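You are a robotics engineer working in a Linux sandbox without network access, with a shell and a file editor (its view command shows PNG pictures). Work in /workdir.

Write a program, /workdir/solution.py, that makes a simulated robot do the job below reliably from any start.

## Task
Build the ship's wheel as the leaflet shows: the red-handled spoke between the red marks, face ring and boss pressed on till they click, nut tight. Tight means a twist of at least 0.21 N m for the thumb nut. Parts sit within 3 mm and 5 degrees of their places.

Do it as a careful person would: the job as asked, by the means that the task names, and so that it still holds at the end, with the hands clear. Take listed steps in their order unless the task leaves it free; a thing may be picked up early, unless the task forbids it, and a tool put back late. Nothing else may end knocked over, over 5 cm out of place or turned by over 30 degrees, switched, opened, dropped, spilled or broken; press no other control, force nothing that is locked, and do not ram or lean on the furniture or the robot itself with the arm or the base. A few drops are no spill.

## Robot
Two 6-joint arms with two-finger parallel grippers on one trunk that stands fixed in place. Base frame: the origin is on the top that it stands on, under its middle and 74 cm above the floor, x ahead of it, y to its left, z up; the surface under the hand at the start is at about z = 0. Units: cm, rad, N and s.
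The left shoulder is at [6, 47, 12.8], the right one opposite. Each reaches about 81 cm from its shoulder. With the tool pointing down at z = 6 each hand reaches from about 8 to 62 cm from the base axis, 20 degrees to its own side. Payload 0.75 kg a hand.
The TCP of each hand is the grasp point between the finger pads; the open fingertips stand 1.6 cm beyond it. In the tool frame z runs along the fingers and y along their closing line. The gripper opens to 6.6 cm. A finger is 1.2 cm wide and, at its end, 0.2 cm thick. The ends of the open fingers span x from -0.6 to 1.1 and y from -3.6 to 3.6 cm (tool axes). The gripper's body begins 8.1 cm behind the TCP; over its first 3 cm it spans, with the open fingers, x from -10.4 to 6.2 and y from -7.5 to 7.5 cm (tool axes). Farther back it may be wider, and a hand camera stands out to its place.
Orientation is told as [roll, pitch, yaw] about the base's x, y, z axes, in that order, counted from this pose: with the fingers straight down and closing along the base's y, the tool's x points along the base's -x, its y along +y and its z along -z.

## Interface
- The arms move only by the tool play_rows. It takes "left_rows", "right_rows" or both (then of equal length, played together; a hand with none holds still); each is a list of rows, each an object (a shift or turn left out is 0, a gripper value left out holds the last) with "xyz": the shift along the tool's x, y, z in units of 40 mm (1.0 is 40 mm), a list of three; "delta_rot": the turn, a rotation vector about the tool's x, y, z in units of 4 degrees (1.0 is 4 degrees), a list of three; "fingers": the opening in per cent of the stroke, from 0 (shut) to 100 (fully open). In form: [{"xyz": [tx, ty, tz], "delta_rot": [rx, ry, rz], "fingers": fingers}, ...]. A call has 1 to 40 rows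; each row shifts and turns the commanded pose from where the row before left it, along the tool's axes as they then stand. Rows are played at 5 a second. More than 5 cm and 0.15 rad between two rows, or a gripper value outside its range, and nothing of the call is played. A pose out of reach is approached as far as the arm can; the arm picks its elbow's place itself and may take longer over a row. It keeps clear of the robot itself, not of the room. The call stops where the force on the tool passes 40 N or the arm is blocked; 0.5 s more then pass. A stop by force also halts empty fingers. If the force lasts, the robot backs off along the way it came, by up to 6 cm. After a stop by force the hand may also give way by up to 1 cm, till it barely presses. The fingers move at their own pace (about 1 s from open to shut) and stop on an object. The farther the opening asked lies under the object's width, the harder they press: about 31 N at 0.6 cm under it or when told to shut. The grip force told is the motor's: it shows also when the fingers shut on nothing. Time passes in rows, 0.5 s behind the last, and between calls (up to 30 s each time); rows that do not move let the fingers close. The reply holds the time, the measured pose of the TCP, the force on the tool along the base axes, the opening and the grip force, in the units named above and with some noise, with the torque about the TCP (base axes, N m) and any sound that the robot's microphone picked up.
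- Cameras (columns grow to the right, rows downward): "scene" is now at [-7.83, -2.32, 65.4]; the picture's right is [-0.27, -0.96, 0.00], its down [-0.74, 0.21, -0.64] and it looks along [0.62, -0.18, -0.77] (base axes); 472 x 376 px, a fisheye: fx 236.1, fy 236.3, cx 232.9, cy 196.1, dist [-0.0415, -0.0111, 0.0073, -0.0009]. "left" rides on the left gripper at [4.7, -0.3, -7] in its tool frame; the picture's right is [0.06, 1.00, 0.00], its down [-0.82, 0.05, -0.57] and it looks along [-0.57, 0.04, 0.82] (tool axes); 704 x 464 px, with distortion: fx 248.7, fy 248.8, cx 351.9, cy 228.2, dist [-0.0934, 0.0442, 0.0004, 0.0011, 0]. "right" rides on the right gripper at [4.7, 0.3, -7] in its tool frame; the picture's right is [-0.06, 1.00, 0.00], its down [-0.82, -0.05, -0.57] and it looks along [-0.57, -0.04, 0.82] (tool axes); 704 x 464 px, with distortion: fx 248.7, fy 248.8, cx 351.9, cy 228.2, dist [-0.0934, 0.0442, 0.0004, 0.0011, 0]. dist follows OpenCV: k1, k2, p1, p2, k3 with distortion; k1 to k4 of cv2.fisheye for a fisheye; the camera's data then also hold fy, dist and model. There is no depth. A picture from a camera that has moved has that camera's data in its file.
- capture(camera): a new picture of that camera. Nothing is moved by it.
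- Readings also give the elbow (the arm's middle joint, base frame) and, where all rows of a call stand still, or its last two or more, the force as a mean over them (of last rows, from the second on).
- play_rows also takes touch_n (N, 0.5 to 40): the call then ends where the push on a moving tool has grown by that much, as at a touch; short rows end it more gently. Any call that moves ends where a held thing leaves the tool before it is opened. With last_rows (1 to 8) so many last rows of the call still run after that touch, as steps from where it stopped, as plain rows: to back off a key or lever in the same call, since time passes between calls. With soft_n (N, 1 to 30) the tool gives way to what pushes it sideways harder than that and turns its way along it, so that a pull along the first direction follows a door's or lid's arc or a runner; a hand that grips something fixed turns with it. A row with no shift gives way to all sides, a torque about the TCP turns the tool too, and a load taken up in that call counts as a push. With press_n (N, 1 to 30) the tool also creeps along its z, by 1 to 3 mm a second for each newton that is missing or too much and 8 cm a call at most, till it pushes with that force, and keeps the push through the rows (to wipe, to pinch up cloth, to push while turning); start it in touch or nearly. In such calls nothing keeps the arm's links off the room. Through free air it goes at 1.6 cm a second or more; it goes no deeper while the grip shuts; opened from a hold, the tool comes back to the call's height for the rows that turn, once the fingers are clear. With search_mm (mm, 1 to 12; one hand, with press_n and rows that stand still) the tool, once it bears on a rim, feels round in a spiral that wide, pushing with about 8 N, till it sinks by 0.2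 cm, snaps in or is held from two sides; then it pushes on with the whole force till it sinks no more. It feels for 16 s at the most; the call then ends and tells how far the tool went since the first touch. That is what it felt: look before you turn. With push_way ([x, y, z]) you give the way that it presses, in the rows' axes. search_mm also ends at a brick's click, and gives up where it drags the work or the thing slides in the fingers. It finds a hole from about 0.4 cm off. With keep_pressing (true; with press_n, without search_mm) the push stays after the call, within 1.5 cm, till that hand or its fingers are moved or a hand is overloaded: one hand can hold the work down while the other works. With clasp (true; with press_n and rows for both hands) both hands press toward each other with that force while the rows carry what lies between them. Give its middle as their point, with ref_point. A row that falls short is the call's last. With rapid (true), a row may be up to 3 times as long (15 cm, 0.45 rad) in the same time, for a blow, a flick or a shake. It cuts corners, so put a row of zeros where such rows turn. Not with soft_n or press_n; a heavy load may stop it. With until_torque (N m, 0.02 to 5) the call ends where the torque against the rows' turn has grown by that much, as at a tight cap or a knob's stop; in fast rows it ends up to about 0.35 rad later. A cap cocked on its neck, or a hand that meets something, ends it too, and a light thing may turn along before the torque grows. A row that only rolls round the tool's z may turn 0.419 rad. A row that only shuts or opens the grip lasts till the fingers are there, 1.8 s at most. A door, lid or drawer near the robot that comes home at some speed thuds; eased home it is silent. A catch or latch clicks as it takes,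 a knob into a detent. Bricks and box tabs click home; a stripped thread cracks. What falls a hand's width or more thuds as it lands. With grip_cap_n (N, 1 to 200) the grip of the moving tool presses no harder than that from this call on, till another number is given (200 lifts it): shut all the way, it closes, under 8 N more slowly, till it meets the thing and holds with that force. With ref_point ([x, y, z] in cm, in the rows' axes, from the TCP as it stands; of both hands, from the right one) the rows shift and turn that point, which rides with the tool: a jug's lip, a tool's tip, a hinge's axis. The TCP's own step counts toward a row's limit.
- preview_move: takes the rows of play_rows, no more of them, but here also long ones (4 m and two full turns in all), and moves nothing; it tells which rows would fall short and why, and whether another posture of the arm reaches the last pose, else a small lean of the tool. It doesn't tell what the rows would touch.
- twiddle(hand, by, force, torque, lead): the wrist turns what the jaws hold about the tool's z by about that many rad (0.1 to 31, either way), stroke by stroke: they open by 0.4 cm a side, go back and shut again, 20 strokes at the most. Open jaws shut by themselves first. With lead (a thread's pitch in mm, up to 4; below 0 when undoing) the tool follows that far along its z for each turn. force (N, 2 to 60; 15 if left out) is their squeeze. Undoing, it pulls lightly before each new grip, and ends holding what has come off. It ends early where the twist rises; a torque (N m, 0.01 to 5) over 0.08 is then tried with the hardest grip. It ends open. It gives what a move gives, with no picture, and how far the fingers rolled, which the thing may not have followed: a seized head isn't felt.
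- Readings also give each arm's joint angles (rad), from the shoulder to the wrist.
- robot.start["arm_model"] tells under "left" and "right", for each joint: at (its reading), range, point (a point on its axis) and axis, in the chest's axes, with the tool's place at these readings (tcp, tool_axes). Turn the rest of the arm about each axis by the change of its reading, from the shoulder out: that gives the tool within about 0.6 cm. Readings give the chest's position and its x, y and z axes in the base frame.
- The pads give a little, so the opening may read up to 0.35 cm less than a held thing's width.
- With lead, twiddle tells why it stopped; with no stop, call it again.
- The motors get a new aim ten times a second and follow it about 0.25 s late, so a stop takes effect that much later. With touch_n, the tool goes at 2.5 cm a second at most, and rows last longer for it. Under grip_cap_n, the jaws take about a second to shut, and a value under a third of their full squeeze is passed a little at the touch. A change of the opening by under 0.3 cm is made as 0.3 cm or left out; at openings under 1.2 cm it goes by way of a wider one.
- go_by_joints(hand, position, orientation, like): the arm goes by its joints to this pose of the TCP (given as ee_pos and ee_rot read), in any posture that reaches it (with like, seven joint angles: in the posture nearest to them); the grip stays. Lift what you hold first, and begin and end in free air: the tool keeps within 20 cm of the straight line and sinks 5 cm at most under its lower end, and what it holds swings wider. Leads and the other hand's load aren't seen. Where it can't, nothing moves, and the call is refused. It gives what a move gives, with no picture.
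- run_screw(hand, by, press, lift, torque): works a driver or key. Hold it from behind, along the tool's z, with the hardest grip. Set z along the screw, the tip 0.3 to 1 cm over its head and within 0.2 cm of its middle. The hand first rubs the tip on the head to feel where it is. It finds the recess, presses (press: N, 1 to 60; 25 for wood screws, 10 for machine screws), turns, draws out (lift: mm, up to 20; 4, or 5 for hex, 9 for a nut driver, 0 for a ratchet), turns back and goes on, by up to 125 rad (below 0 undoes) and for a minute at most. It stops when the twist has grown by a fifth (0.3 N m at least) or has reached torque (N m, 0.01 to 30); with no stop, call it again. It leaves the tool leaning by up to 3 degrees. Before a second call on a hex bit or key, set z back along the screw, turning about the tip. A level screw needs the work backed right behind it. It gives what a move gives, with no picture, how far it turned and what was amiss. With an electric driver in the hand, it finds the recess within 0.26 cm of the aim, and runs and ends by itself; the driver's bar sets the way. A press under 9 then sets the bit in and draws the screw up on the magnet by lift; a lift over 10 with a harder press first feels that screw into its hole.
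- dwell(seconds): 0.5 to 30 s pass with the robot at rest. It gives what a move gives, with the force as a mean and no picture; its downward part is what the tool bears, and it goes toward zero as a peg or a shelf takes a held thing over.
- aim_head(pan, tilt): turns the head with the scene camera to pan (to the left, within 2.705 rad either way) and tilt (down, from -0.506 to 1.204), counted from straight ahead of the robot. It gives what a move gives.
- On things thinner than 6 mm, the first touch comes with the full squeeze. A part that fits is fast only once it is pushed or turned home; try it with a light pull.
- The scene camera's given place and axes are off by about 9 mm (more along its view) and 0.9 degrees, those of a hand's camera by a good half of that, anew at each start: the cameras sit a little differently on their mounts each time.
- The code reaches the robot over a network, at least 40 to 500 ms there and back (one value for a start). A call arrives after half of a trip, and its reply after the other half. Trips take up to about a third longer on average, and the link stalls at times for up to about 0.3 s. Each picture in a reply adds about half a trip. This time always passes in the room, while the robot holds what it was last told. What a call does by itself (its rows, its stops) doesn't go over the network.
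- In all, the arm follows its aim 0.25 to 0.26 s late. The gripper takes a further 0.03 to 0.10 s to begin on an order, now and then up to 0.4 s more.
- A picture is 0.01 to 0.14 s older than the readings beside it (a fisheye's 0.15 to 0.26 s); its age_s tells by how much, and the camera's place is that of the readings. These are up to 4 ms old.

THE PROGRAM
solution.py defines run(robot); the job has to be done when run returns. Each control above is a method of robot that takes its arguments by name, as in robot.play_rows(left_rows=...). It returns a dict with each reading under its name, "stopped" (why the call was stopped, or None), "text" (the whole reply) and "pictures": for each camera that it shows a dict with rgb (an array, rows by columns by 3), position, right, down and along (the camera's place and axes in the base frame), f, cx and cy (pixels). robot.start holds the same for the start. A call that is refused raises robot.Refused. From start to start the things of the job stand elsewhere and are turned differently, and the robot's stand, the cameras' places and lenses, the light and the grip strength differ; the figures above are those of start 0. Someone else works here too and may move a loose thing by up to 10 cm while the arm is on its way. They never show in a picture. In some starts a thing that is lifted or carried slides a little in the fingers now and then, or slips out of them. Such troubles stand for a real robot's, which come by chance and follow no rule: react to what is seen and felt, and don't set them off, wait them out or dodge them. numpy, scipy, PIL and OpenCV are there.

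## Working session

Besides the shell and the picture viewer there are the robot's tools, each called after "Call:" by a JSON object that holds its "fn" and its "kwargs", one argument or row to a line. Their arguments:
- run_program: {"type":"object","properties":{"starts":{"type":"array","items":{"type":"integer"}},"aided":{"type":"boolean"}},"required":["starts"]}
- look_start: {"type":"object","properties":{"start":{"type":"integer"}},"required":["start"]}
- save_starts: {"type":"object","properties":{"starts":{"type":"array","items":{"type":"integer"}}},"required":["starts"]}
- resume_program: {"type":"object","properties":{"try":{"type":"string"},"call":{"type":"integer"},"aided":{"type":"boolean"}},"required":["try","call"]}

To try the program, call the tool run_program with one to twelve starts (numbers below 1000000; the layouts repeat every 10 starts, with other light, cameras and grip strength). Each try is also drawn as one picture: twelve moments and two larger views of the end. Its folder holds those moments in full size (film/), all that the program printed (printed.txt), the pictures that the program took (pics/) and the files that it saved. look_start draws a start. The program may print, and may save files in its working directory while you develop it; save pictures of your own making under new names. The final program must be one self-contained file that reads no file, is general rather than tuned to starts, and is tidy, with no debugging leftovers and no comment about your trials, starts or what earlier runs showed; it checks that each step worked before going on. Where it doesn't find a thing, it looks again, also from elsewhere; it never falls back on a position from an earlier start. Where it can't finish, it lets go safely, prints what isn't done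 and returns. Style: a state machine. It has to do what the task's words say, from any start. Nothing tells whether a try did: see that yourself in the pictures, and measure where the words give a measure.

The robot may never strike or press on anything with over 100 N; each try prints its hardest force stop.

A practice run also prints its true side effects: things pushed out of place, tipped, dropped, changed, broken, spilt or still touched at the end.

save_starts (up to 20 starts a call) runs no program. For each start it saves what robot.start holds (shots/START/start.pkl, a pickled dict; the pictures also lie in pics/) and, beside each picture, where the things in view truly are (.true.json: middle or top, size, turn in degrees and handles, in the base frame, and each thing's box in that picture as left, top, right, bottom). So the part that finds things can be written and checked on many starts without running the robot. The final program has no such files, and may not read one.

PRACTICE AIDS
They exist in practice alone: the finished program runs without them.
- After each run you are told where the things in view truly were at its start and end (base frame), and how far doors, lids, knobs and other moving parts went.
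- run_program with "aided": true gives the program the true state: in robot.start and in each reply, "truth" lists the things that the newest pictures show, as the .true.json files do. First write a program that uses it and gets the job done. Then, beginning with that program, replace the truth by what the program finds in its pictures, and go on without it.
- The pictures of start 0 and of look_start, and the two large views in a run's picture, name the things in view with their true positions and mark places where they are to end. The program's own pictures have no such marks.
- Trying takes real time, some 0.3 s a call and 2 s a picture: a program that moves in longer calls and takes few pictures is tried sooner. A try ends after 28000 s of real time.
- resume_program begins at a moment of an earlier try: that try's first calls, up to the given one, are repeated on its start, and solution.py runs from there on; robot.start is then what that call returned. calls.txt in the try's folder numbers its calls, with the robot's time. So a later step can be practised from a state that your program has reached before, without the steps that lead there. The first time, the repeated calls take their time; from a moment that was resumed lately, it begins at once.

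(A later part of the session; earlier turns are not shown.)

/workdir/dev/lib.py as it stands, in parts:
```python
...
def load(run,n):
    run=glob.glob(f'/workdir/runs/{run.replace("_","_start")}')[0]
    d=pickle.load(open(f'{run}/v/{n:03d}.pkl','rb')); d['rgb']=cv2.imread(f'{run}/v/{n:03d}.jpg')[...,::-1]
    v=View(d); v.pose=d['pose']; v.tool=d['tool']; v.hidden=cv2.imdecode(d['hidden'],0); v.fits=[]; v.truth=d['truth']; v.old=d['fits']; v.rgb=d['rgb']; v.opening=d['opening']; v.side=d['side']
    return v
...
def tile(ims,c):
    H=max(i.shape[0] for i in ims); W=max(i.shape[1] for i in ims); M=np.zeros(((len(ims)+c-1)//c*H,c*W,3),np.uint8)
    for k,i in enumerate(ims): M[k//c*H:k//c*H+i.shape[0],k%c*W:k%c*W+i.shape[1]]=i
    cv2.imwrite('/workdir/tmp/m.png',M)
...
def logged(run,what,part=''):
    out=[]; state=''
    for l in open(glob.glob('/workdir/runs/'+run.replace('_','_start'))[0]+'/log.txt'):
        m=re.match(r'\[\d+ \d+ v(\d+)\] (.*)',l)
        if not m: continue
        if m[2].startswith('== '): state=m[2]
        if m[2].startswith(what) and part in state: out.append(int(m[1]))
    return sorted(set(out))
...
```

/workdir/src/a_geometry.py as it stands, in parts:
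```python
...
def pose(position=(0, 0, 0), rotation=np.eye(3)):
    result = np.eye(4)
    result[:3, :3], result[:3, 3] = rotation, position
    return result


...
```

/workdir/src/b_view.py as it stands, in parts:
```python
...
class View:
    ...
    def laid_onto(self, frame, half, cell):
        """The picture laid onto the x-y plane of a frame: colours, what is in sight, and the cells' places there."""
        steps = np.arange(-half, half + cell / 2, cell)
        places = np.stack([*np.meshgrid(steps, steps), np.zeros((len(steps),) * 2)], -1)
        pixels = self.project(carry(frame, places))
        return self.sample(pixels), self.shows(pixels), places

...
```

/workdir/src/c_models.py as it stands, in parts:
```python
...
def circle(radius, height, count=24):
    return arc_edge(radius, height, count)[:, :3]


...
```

```bash
cd /workdir; grep -n "" runs/014_start24/log.txt | sed -n '/find_part thumb nut/,$p' | cut -c1-170 | grep -v -E ">> play_rows \{'stops so far'|wheel 0|creep" | head -120
```

```text
370:[341 704 v98] == find_part thumb nut 2 right
371:[345 713 v99] found [(0.91, [40.1, -38.6, 0.7])]
372:[345 713 v99] == plan_grasp thumb nut 2 right
373:[345 713 v99] grasp right 0.525 [ 0.099  0.172 -0.98 ] 0.0
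374:[345 713 v99] == approach thumb nut 2 right
375:[348 727 v100] lying 0.908 142 [ 40.048 -38.569   0.998] [-0.2 -0.   2.7  0.4  0.5  0. ]
376:[348 727 v100] == grip thumb nut 2 right
377:[353 737 v100] gripped 2.83 [0.1 0.1 0.2 0.2 0.  0.1]
378:[354 739 v100] == carry thumb nut 2 right
379:[356 748 v100] == line_up thumb nut 2 right
380:[357 748 v101] held 0.98 98 [ 0.   0.3 -0.   0.3 -0.6  0.1]
382:[357 748 v101]   off [ 0.9 -2.6 34.8  0.2 -0.2  0. ] T[0.1, -0.2, 8.4] 137/1
383:[359 751 v102] held 0.949 98 [ 0.   0.3 -0.1  0.5 -0.6  0.1]
385:[359 751 v102]   off [-1.1 -0.6 22.8 -0.1  0.4  0. ] T[-0.1, 0.0, 7.2] 137/1
386:[361 753 v103] held 1.0 97 [ 0.   0.3 -0.1  0.5 -0.6  0.1]
388:[361 753 v103]   off [ 0.1  1.  25.2  0.3 -0.2  0. ] T[0.0, 0.2, 7.4] 137/1
389:[363 755 v104] held 0.98 98 [ 0.   0.3 -0.1  0.5 -0.6  0.1]
391:[363 755 v104]   off [-0.2 -0.6 21.6 -0.3  0.1  0. ] T[0.0, 0.0, 7.1] 137/1
392:[363 755 v104] == lower thumb nut 2 right
393:[365 758 v105] held 0.888 98 [-0.2  0.  -0.  -2.6  1.4  0. ]
395:[365 758 v105]   off [ 1.3  3.6 16.6 -2.   1.5  0. ] T[0.1, 0.4, 6.6] 134/4
396:[367 760 v106] held 0.928 97 [-0.4 -0.4  0.4 -3.3  1.8  0. ]
398:[367 760 v106]   off [ 1.3  3.7 17.1 -2.4  1.9  0. ] T[0.2, 0.4, 6.6] 134/4
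399:[367 760 v106] !! TROUBLE it has caught on something
400:[368 760 v106]    truth [([25.1, 8.2, 3.1], 86.0, 0), ([25.3, 8.6, 6.6], 134.0, 4)]
401:[368 760 v106] == recover thumb nut 2 right
402:[369 762 v106] == carry thumb nut 2 right
403:[371 766 v106] == line_up thumb nut 2 right
404:[372 766 v107] held 0.959 97 [-0.4 -0.4  0.4 -3.5  1.8  0.1]
406:[372 766 v107]   off [ 0.  -0.4 32.9 -0.6  0.1  0. ] T[0.0, 0.0, 8.2] 133/2
407:[374 769 v108] held 0.948 97 [-0.4 -0.5  0.4 -3.6  1.6  0.1]
409:[374 769 v108]   off [ 1.   1.5 26.1  0.3 -0.2  0. ] T[0.1, 0.2, 7.5] 133/1
410:[376 771 v109] held 0.948 97 [-0.4 -0.4  0.3 -3.5  1.8  0. ]
412:[376 771 v109]   off [-0.3  0.7 24.9  0.4  0.3  0. ] T[0.0, 0.1, 7.4] 133/1
413:[376 771 v109] == lower thumb nut 2 right
414:[378 774 v110] held 0.918 97 [-0.6 -0.6  0.6 -3.5  2.1  0. ]
416:[378 774 v110]   off [ 0.3  0.1 11.   0.1  0.3  0. ] T[0.0, 0.0, 6.0] 133/1
417:[380 776 v111] held 0.938 97 [-0.6 -0.7  0.6 -3.6  2.1  0. ]
419:[380 776 v111]   off [ 0.1 -0.7  9.2 -0.1  0.3  0. ] T[0.0, 0.0, 5.8] 133/1
420:[380 776 v111] == release thumb nut 2 right
421:[383 781 v111] == check thumb nut 2 right
423:[384 781 v112] in place? thumb nut 0.908 142 [-0.4  0.8  7.5 -1.1 -0.3 -0. ] T[0.0, 0.0, 5.6] 133/0
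424:[384 781 v112] == fasten thumb nut 2 right
425:[384 781 v112] == screw_nut thumb nut 2 right
427:[389 795 v113] nut 0.894 [-0.4  0.5  7.  -0.1 -0.   0. ] T[0.0, 0.0, 5.6] 133/0
429:[397 811 v114] nut 0.878 [-0.5  0.5  6.  -0.1 -0.1  0. ] T[0.0, 0.0, 5.5] -118/0
431:[406 828 v115] nut 0.849 [-0.4  0.5  5.2 -0.1 -0.1  0. ] T[0.0, 0.0, 5.4] -9/0
433:[414 842 v116] nut 0.856 [-0.5  0.5  4.3 -0.1 -0.   0. ] T[0.0, 0.0, 5.3] 99/0
435:[425 863 v117] nut 0.829 [-0.5  0.5  3.5 -0.1 -0.1  0. ] T[0.0, 0.0, 5.3] -152/0
437:[436 883 v118] nut 0.727 [-0.4  0.4  2.3 -0.1 -0.1  0. ] T[0.0, 0.0, 5.2] -44/0
439:[444 901 v119] nut 0.849 [-0.5  0.4  1.5 -0.  -0.   0. ] T[0.0, 0.0, 5.1] 67/0
441:[454 923 v120] nut 0.755 [-0.4  0.4  0.6 -0.  -0.1  0. ] T[0.0, 0.0, 5.0] 177/0
443:[463 943 v121] nut 0.827 [-0.4  0.4 -0.1 -0.1 -0.   0. ] T[0.0, 0.0, 4.9] -75/0
444:[467 953 v121]    >> play_rows {'stopped': 'stopped in row 23 (left hand): the torque grew by the amount asked; the commanded pose is now the measured one', 'stopped 
452:[478 971 v121] == check thumb nut 2 left
454:[479 971 v122] in place? thumb nut 0.803 142 [-0.2  1.3 -0.5  0.6  0.3  0. ] T[0.0, 0.0, 4.8] 117/0
455:[479 971 v122] == fasten thumb nut 2 left
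456:[479 971 v122] == find_part boss 1 left
457:[485 986 v123] found [(1.0, [32.5, -38.4, 0.3])]
458:[485 986 v123] == plan_grasp boss 1 right
459:[485 986 v123] grasp right 0.67 [ 0.172  0.099 -0.98 ] 0.0
460:[485 986 v123] == approach boss 1 right
461:[488 998 v124] lying 1.0 64 [ 32.473 -38.357   0.868] [ 0.2  0.7  5.7  0.  -0.  -0. ]
462:[488 998 v124] == grip boss 1 right
463:[491 1004 v124] gripped 2.42 [ 0.1  0.1 -1.   0.   0.1 -0.2]
464:[492 1006 v124] == carry boss 1 right
465:[494 1016 v124] == line_up boss 1 right
466:[495 1016 v125] held 1.0 42 [-0.5 -0.2 -0.4  0.1  0.1 -0.2]
468:[495 1016 v125]   off [-0.8  0.2 35.9 -0.8  0.6  0. ] T[0.0, 0.1, 9.8] 127/3
469:[497 1018 v126] held 0.881 42 [-0.8 -0.4  0.1  0.3 -0.2 -0.2]
471:[497 1018 v126]   off [-3.6 -0.6 11.3  0.8  0.1  0. ] T[-0.3, 0.0, 7.3] 127/2
472:[499 1021 v127] held 0.929 42 [-0.9 -0.3  0.1  0.5 -0.2 -0.2]
474:[499 1021 v127]   off [-0.7 -0.9 13.9  0.2 -0.1  0. ] T[0.0, 0.1, 7.5] 127/2
475:[501 1023 v128] held 0.881 42 [-0.9 -0.4  0.2  0.6 -0.2 -0.2]
477:[501 1023 v128]   off [-1.6 -0.9 12.4  0.   0.3  0. ] T[-0.1, 0.1, 7.4] 127/3
478:[503 1025 v129] held 0.905 42 [-0.9 -0.3  0.2  0.7 -0.2 -0.2]
480:[503 1025 v129]   off [ 0.7  0.5 11.2  0.2 -0.1  0. ] T[0.1, 0.3, 7.3] 127/3
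481:[503 1025 v129] == lower boss 1 right
482:[505 1028 v130]   slid? 0.833 0.95 [-1.2 -0.7 -1.5 -8.5 14.6 -0.1]
483:[505 1028 v130] held 0.95 40 [-1.9 -1.  -1.6 -7.9 14.5 -0.3]
485:[505 1028 v130]   off [ 1.3  1.   5.1 -8.  14.   0. ] T[0.2, 0.4, 6.9] 128/11
486:[507 1031 v131]   slid? 0.711 0.459 [ -5.6  -5.  -11.3  -9.3  16.1  -0.1]
487:[507 1031 v131] held 0.711 38 [-2.5 -1.2  0.7 -7.2 13.3 -0.2]
489:[507 1031 v131]   off [ 1.   0.9  7.4 -7.3 12.7  0. ] T[0.2, 0.5, 6.9] 128/11
490:[507 1031 v131] !! TROUBLE it has caught on something
491:[508 1031 v131]    truth [([24.9, 8.7, 3.1], 85.0, 0), ([25.1, 9.2, 6.9], 128.0, 11)]
492:[508 1031 v131] == recover boss 1 right
493:[509 1032 v131] == carry boss 1 right
494:[511 1038 v131] == line_up boss 1 right
495:[512 1038 v132] held 0.902 41 [-2.4 -1.3 -0.1 -7.5 12.9 -0.2]
497:[512 1038 v132]   off [-0.7  0.1 40.  -0.  -0.2  0. ] T[0.0, 0.2, 10.3] 126/4
498:[514 1041 v133] held 0.9 40 [-1.6 -1.  -1.6 -8.2 13.3 -0.1]
500:[514 1041 v133]   off [ 1.5  1.2 13.7 -0.6  0.2  0. ] T[0.0, 0.2, 7.8] 126/4
501:[516 1043 v134] held 0.902 41 [-1.3 -0.7 -2.1 -8.  12.7 -0.1]
503:[516 1043 v134]   off [-0.3  0.7 11.   0.2 -0.4  0. ] T[-0.1, 0.1, 7.5] 126/4
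504:[516 1043 v134] == lower boss 1 right
505:[518 1046 v135] held 0.902 41 [-2.1 -1.1  0.2 -6.9 11.1 -0.1]
507:[518 1046 v135]   off [-1.4 -1.7  2.2  1.1 -1.5  0. ] T[0.0, -0.1, 6.5] 126/4
508:[518 1046 v135] == press_boss boss 1 right
509:[519 1048 v135] press 6 False [24.66   8.551  7.383] [1.8, 6.0, 7.7]
510:[520 1050 v135]    >> play_rows {'heard': 'snap'}
511:[520 1050 v135] press 12 True [24.66   8.58   7.283] [2.7, 7.1, 13.9]
512:[521 1052 v135] press 18 True [24.661  8.579  7.273] [3.6, 10.3, 21.6]
513:[521 1052 v135] == release boss 1 right
514:[524 1057 v135] == check boss 1 right
516:[525 1057 v136] in place? boss 0.859 64 [-0.1  1.3  0.3 -0.1  0.  -0. ] T[0.0, 0.0, 6.3] 126/0
517:[525 1057 v136] == fasten boss 1 right
518:[525 1057 v136] == finish boss 1 right
```

```bash
cd /workdir; export OMP_NUM_THREADS=1 OPENBLAS_NUM_THREADS=1; python3 - <<'E'
exec(open('/workdir/dev/lib.py').read())
ims=[]
for run,n in [('014_23',185),('014_23',183),('014_26',177),('014_25',150)]:
    v=load(run,n); fs=[f for f in v.old if f[0]=='WheelShape']; f=max(fs,key=lambda f:f[3].mean())
    S=2; im=cv2.resize((255*(v.rgb[...,::-1]/255.)**.7).astype(np.uint8),None,fx=S,fy=S,interpolation=cv2.INTER_CUBIC)
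    for p,g in zip(f[2].astype(float),f[3]): cv2.circle(im,tuple((((p+.5)*S-.5)*16).astype(int)),18,(0,255,0) if g else (255,0,255),-1,cv2.LINE_AA,4)
    c=(f[2].astype(float).mean(0)*S).astype(int); h=380
    ims.append(np.pad(im,((h,h),(h,h),(0,0)))[c[1]:c[1]+2*h,c[0]:c[0]+2*h])
tile(ims,2)
E
grep -n "" runs/014_start25/log.txt | sed -n '590,640p' | cut -c1-170 | grep -v -E ">> play_rows \{'stops so far'|wheel 0|creep"
```

```text
590:[465 986 v138] in place? spoke 0.719 171 [-1.2  1.  -0.3  0.   0.7  0.2] T[6.9, 3.4, 2.6] -64/90
591:[465 986 v138] in place? spoke 0.824 238 [-0.  -0.8 -0.4  0.   1.3  0.1] T[-3.4, 7.0, 2.6] 26/90
592:[465 986 v138] in place? spoke 0.768 237 [ 1.2 -0.9 -1.9 -0.   1.1  0.4] T[-7.1, -3.5, 2.6] 116/90
593:[465 986 v138] == find_part face ring 4 left
594:[470 999 v139] found [(0.75, [28.2, -32.2, 1.5])]
595:[470 999 v139] == plan_grasp face ring 4 right
596:[470 999 v139] grasp right -0.794 [ 0.  0. -1.] 0.0
597:[470 999 v139] == approach face ring 4 right
598:[472 1004 v140] lying 0.812 474 [ 28.23  -32.145   1.538] [ 0.3  0.1  0.5 -0.2  0.1 -0.1]
599:[475 1008 v141] lying 0.932 176 [ 28.146 -32.158   1.534] [-0.8  0.2 -0.  -0.1  0.   0.1]
600:[475 1008 v141] == grip face ring 4 right
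601:[479 1015 v141] gripped 2.02 [ 0.2  0.  -0.9 -0.   0.1 -0.1]
602:[480 1018 v141] == carry face ring 4 right
604:[485 1029 v142] == line_up face ring 4 right
605:[487 1029 v144] held 0.843 478 [ 0.3 -1.9 -0.9 -0.   0.3 -0.1]
607:[487 1029 v144]   off [-0.  -1.4 35.9 -0.3  0.3  0.1] T[0.0, -0.2, 7.4] 161/1
608:[490 1032 v146] held 0.846 492 [ 0.6 -1.6 -0.4  0.   0.1 -0.2]
610:[490 1032 v146]   off [-0.6 -0.3 15.5 -0.2 -0.2  0.2] T[-0.1, -0.1, 5.3] 161/0
611:[490 1032 v146] == lower face ring 4 right
612:[493 1034 v148] held 0.834 495 [ 0.5 -1.7 -0.4 -0.1  0.1 -0.2]
614:[493 1034 v148]   off [ 2.9 -2.1 11.2  0.2 -0.3 -0.1] T[0.3, -0.3, 4.9] 161/0
615:[496 1037 v150] held 0.848 495 [ 0.5 -1.1 -0.3 -0.3  0.1 -0.2]
617:[496 1037 v150]   off [ 3.  -2.  11.   0.1  0.  -0.1] T[0.3, -0.3, 4.9] 161/0
618:[496 1037 v150] !! TROUBLE it has caught on something
619:[497 1037 v150]    truth [([29.9, -0.3, 3.1], 161.0, 0), ([30.2, -0.6, 4.9], 161.0, 0)]
620:[497 1037 v150] == recover face ring 4 right
621:[498 1038 v150] == carry face ring 4 right
622:[500 1043 v150] == line_up face ring 4 right
623:[502 1043 v152] held 0.83 477 [ 0.5 -1.4 -0.1 -0.3  0.2 -0.2]
625:[502 1043 v152]   off [ 0.5 -1.6 37.8  0.1  0.   0.2] T[0.0, -0.2, 7.6] 161/0
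626:[505 1045 v154] held 0.853 491 [ 0.8 -1.8 -0.3 -0.   0.  -0.2]
628:[505 1045 v154]   off [-0.1  0.9 15.8 -0.3 -0.2  0.1] T[0.0, 0.0, 5.4] 161/0
629:[508 1047 v156] held 0.846 493 [ 0.5 -1.2 -0.2 -0.5  0.  -0.3]
631:[508 1047 v156]   off [ 1.9  0.2 15.1  0.4  0.1 -0.1] T[0.2, -0.1, 5.3] 161/1
632:[511 1049 v158] held 0.854 493 [ 0.6 -1.3 -0.6 -0.3  0.  -0.3]
634:[511 1049 v158]   off [-0.7 -0.1 13.9 -0.2 -0.   0.1] T[-0.1, -0.1, 5.2] 161/0
635:[511 1049 v158] == lower face ring 4 right
636:[514 1051 v160] held 0.823 502 [ 0.4 -1.6 -0.3 -0.2 -0.2 -0.2]
638:[514 1051 v160]   off [ 0.4  0.2  2.5  0.5 -0.1  0.2] T[0.0, -0.1, 4.1] 161/1
639:[514 1051 v160] == release face ring 4 right
640:[517 1056 v160] == check face ring 4 right
```

View /workdir/tmp/m.png

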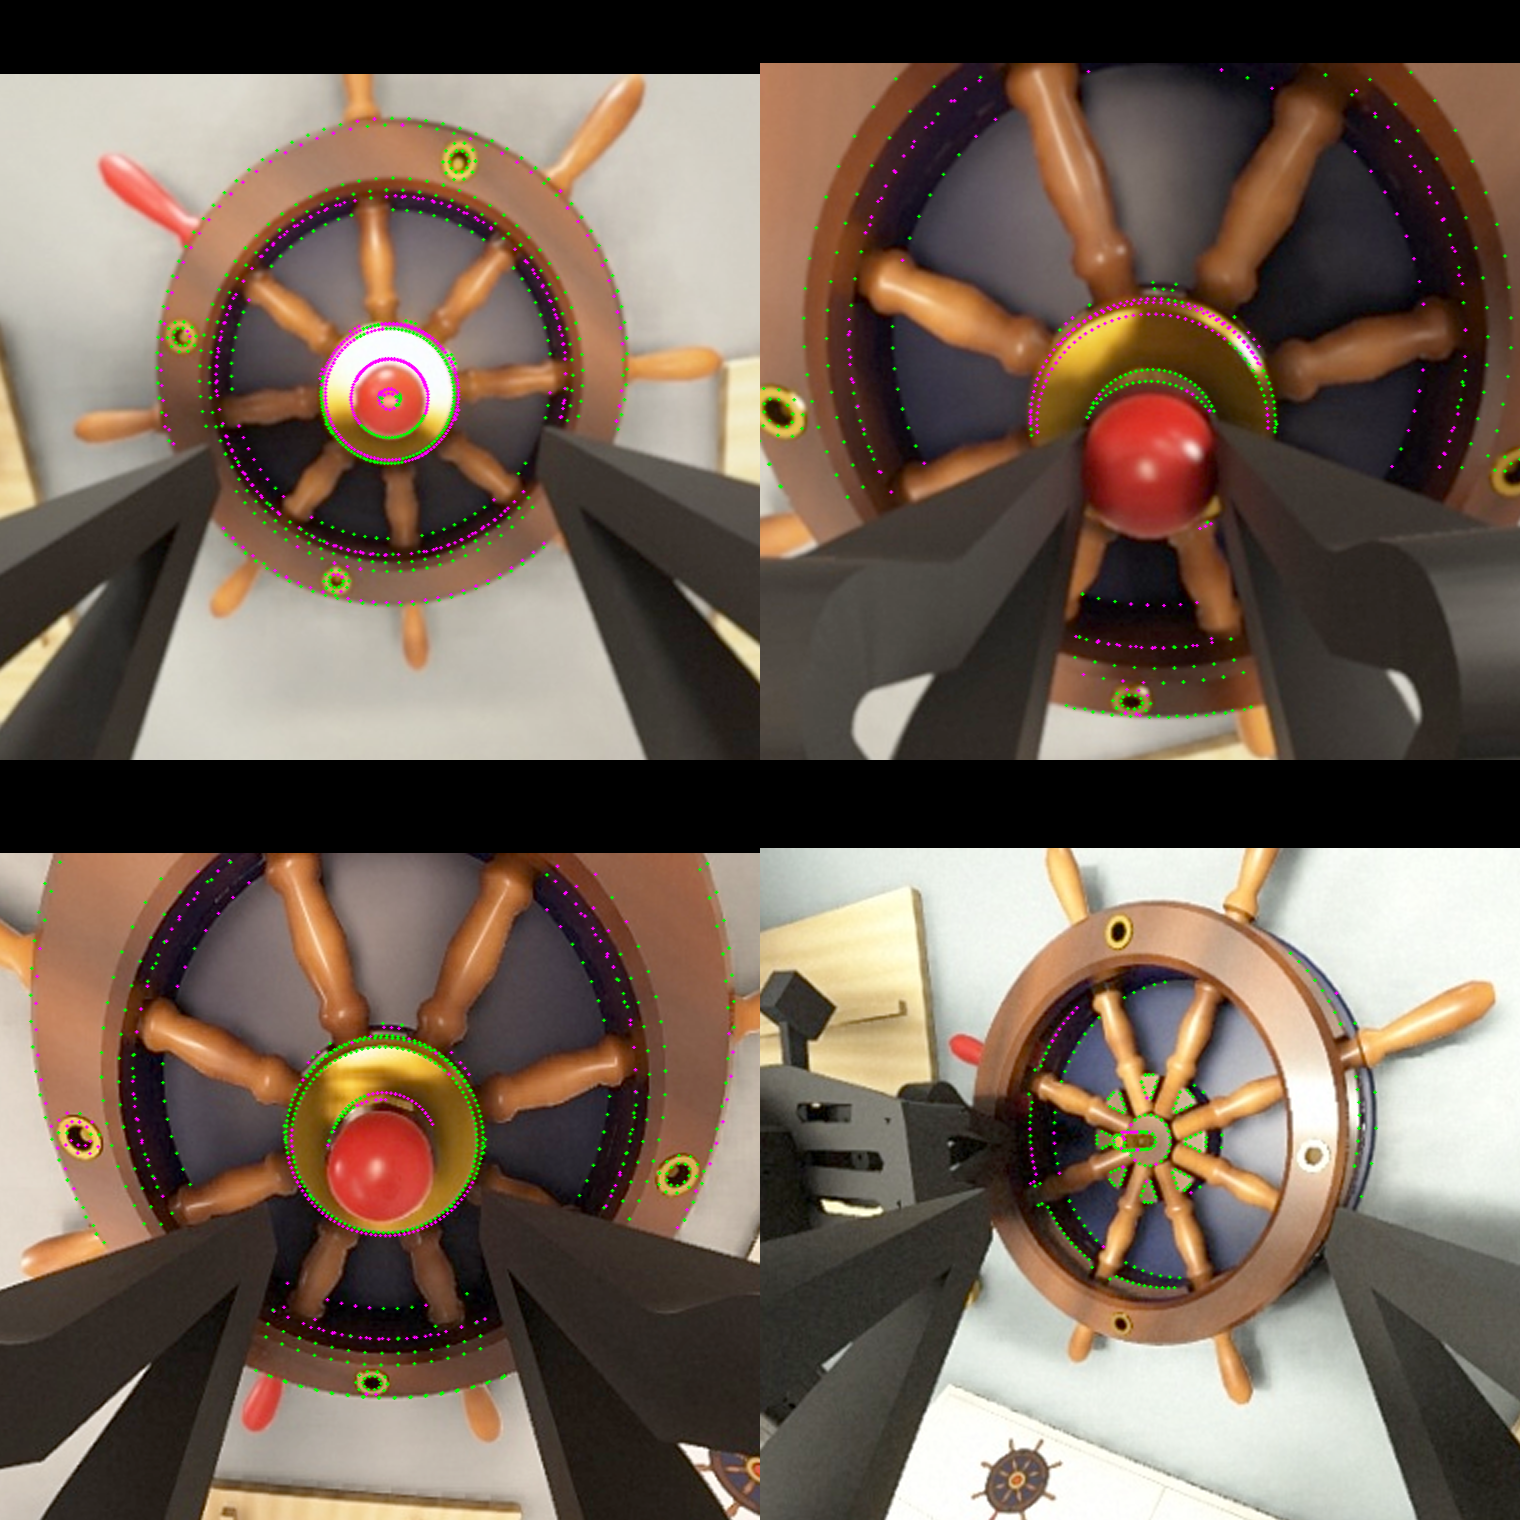

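```bash
cd /workdir; export OMP_NUM_THREADS=1 OPENBLAS_NUM_THREADS=1; python3 - <<'E'
exec(open('/workdir/dev/lib.py').read())
ims=[]
for run in ['014_22','014_23','014_24','014_25','014_26','014_27']:
    row=[]
    for n,y in ((15,40),(logged(run,'found','ring')[0],-40)):
        v=load(run,n); c,seen,pl=v.laid_onto(pose((30,y,0)),35,.2)
        im=np.ascontiguousarray((c*seen[...,None])[...,::-1].astype(np.uint8))
        for k in range(-30,31,10):
            cv2.line(im,(0,175+5*k),(12,175+5*k),(0,0,255)); cv2.putText(im,str(y+k),(14,179+5*k),0,.35,(0,0,255))
            cv2.line(im,(175+5*k,0),(175+5*k,8),(0,0,255)); cv2.putText(im,str(30+k),(168+5*k,20),0,.35,(0,0,255))
        ims.append(im)
tile(ims,4)
E
sed -n 255,259p runs/014_start22/mycalls.txt | cut -c1-330
```

```text
256 537.4 play_rows {'left_rows': 25} [38.76, 51.43, 20.84] F [-6.4, -0.6, -3.9] M [0.02, -0.16, 0.02] 6.59 0.0 
257 537.4 capture {'camera': 'left'} 
258 545.1 play_rows {'left_rows': 32} [37.56, 49.18, 17.15] F [-6.7, -0.5, -1.9] M [-0.03, -0.15, 0.03] 6.59 0.0 {'stopped': 'stopped in row 13 (left hand): the arm was blocked (hand on something outside); the commanded pose is now the measured one', 'stops so far': 1, 'stopped in row 13 (left hand)': 'the arm was blocked (hand 
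260 546.3 play_rows {'left_rows': 2} [37.62, 49.18, 17.22] F [-6.0, -0.2, -3.3] M [-0.02, -0.17, 0.03] 6.59 0.0 {'stops so far': 1}
261 547.3 play_rows {'left_rows': 2} [37.64, 49.19, 17.23] F [-6.0, -0.8, -3.1] M [-0.02, -0.17, 0.05] 6.59 0.1 {'stops so far': 1}
```

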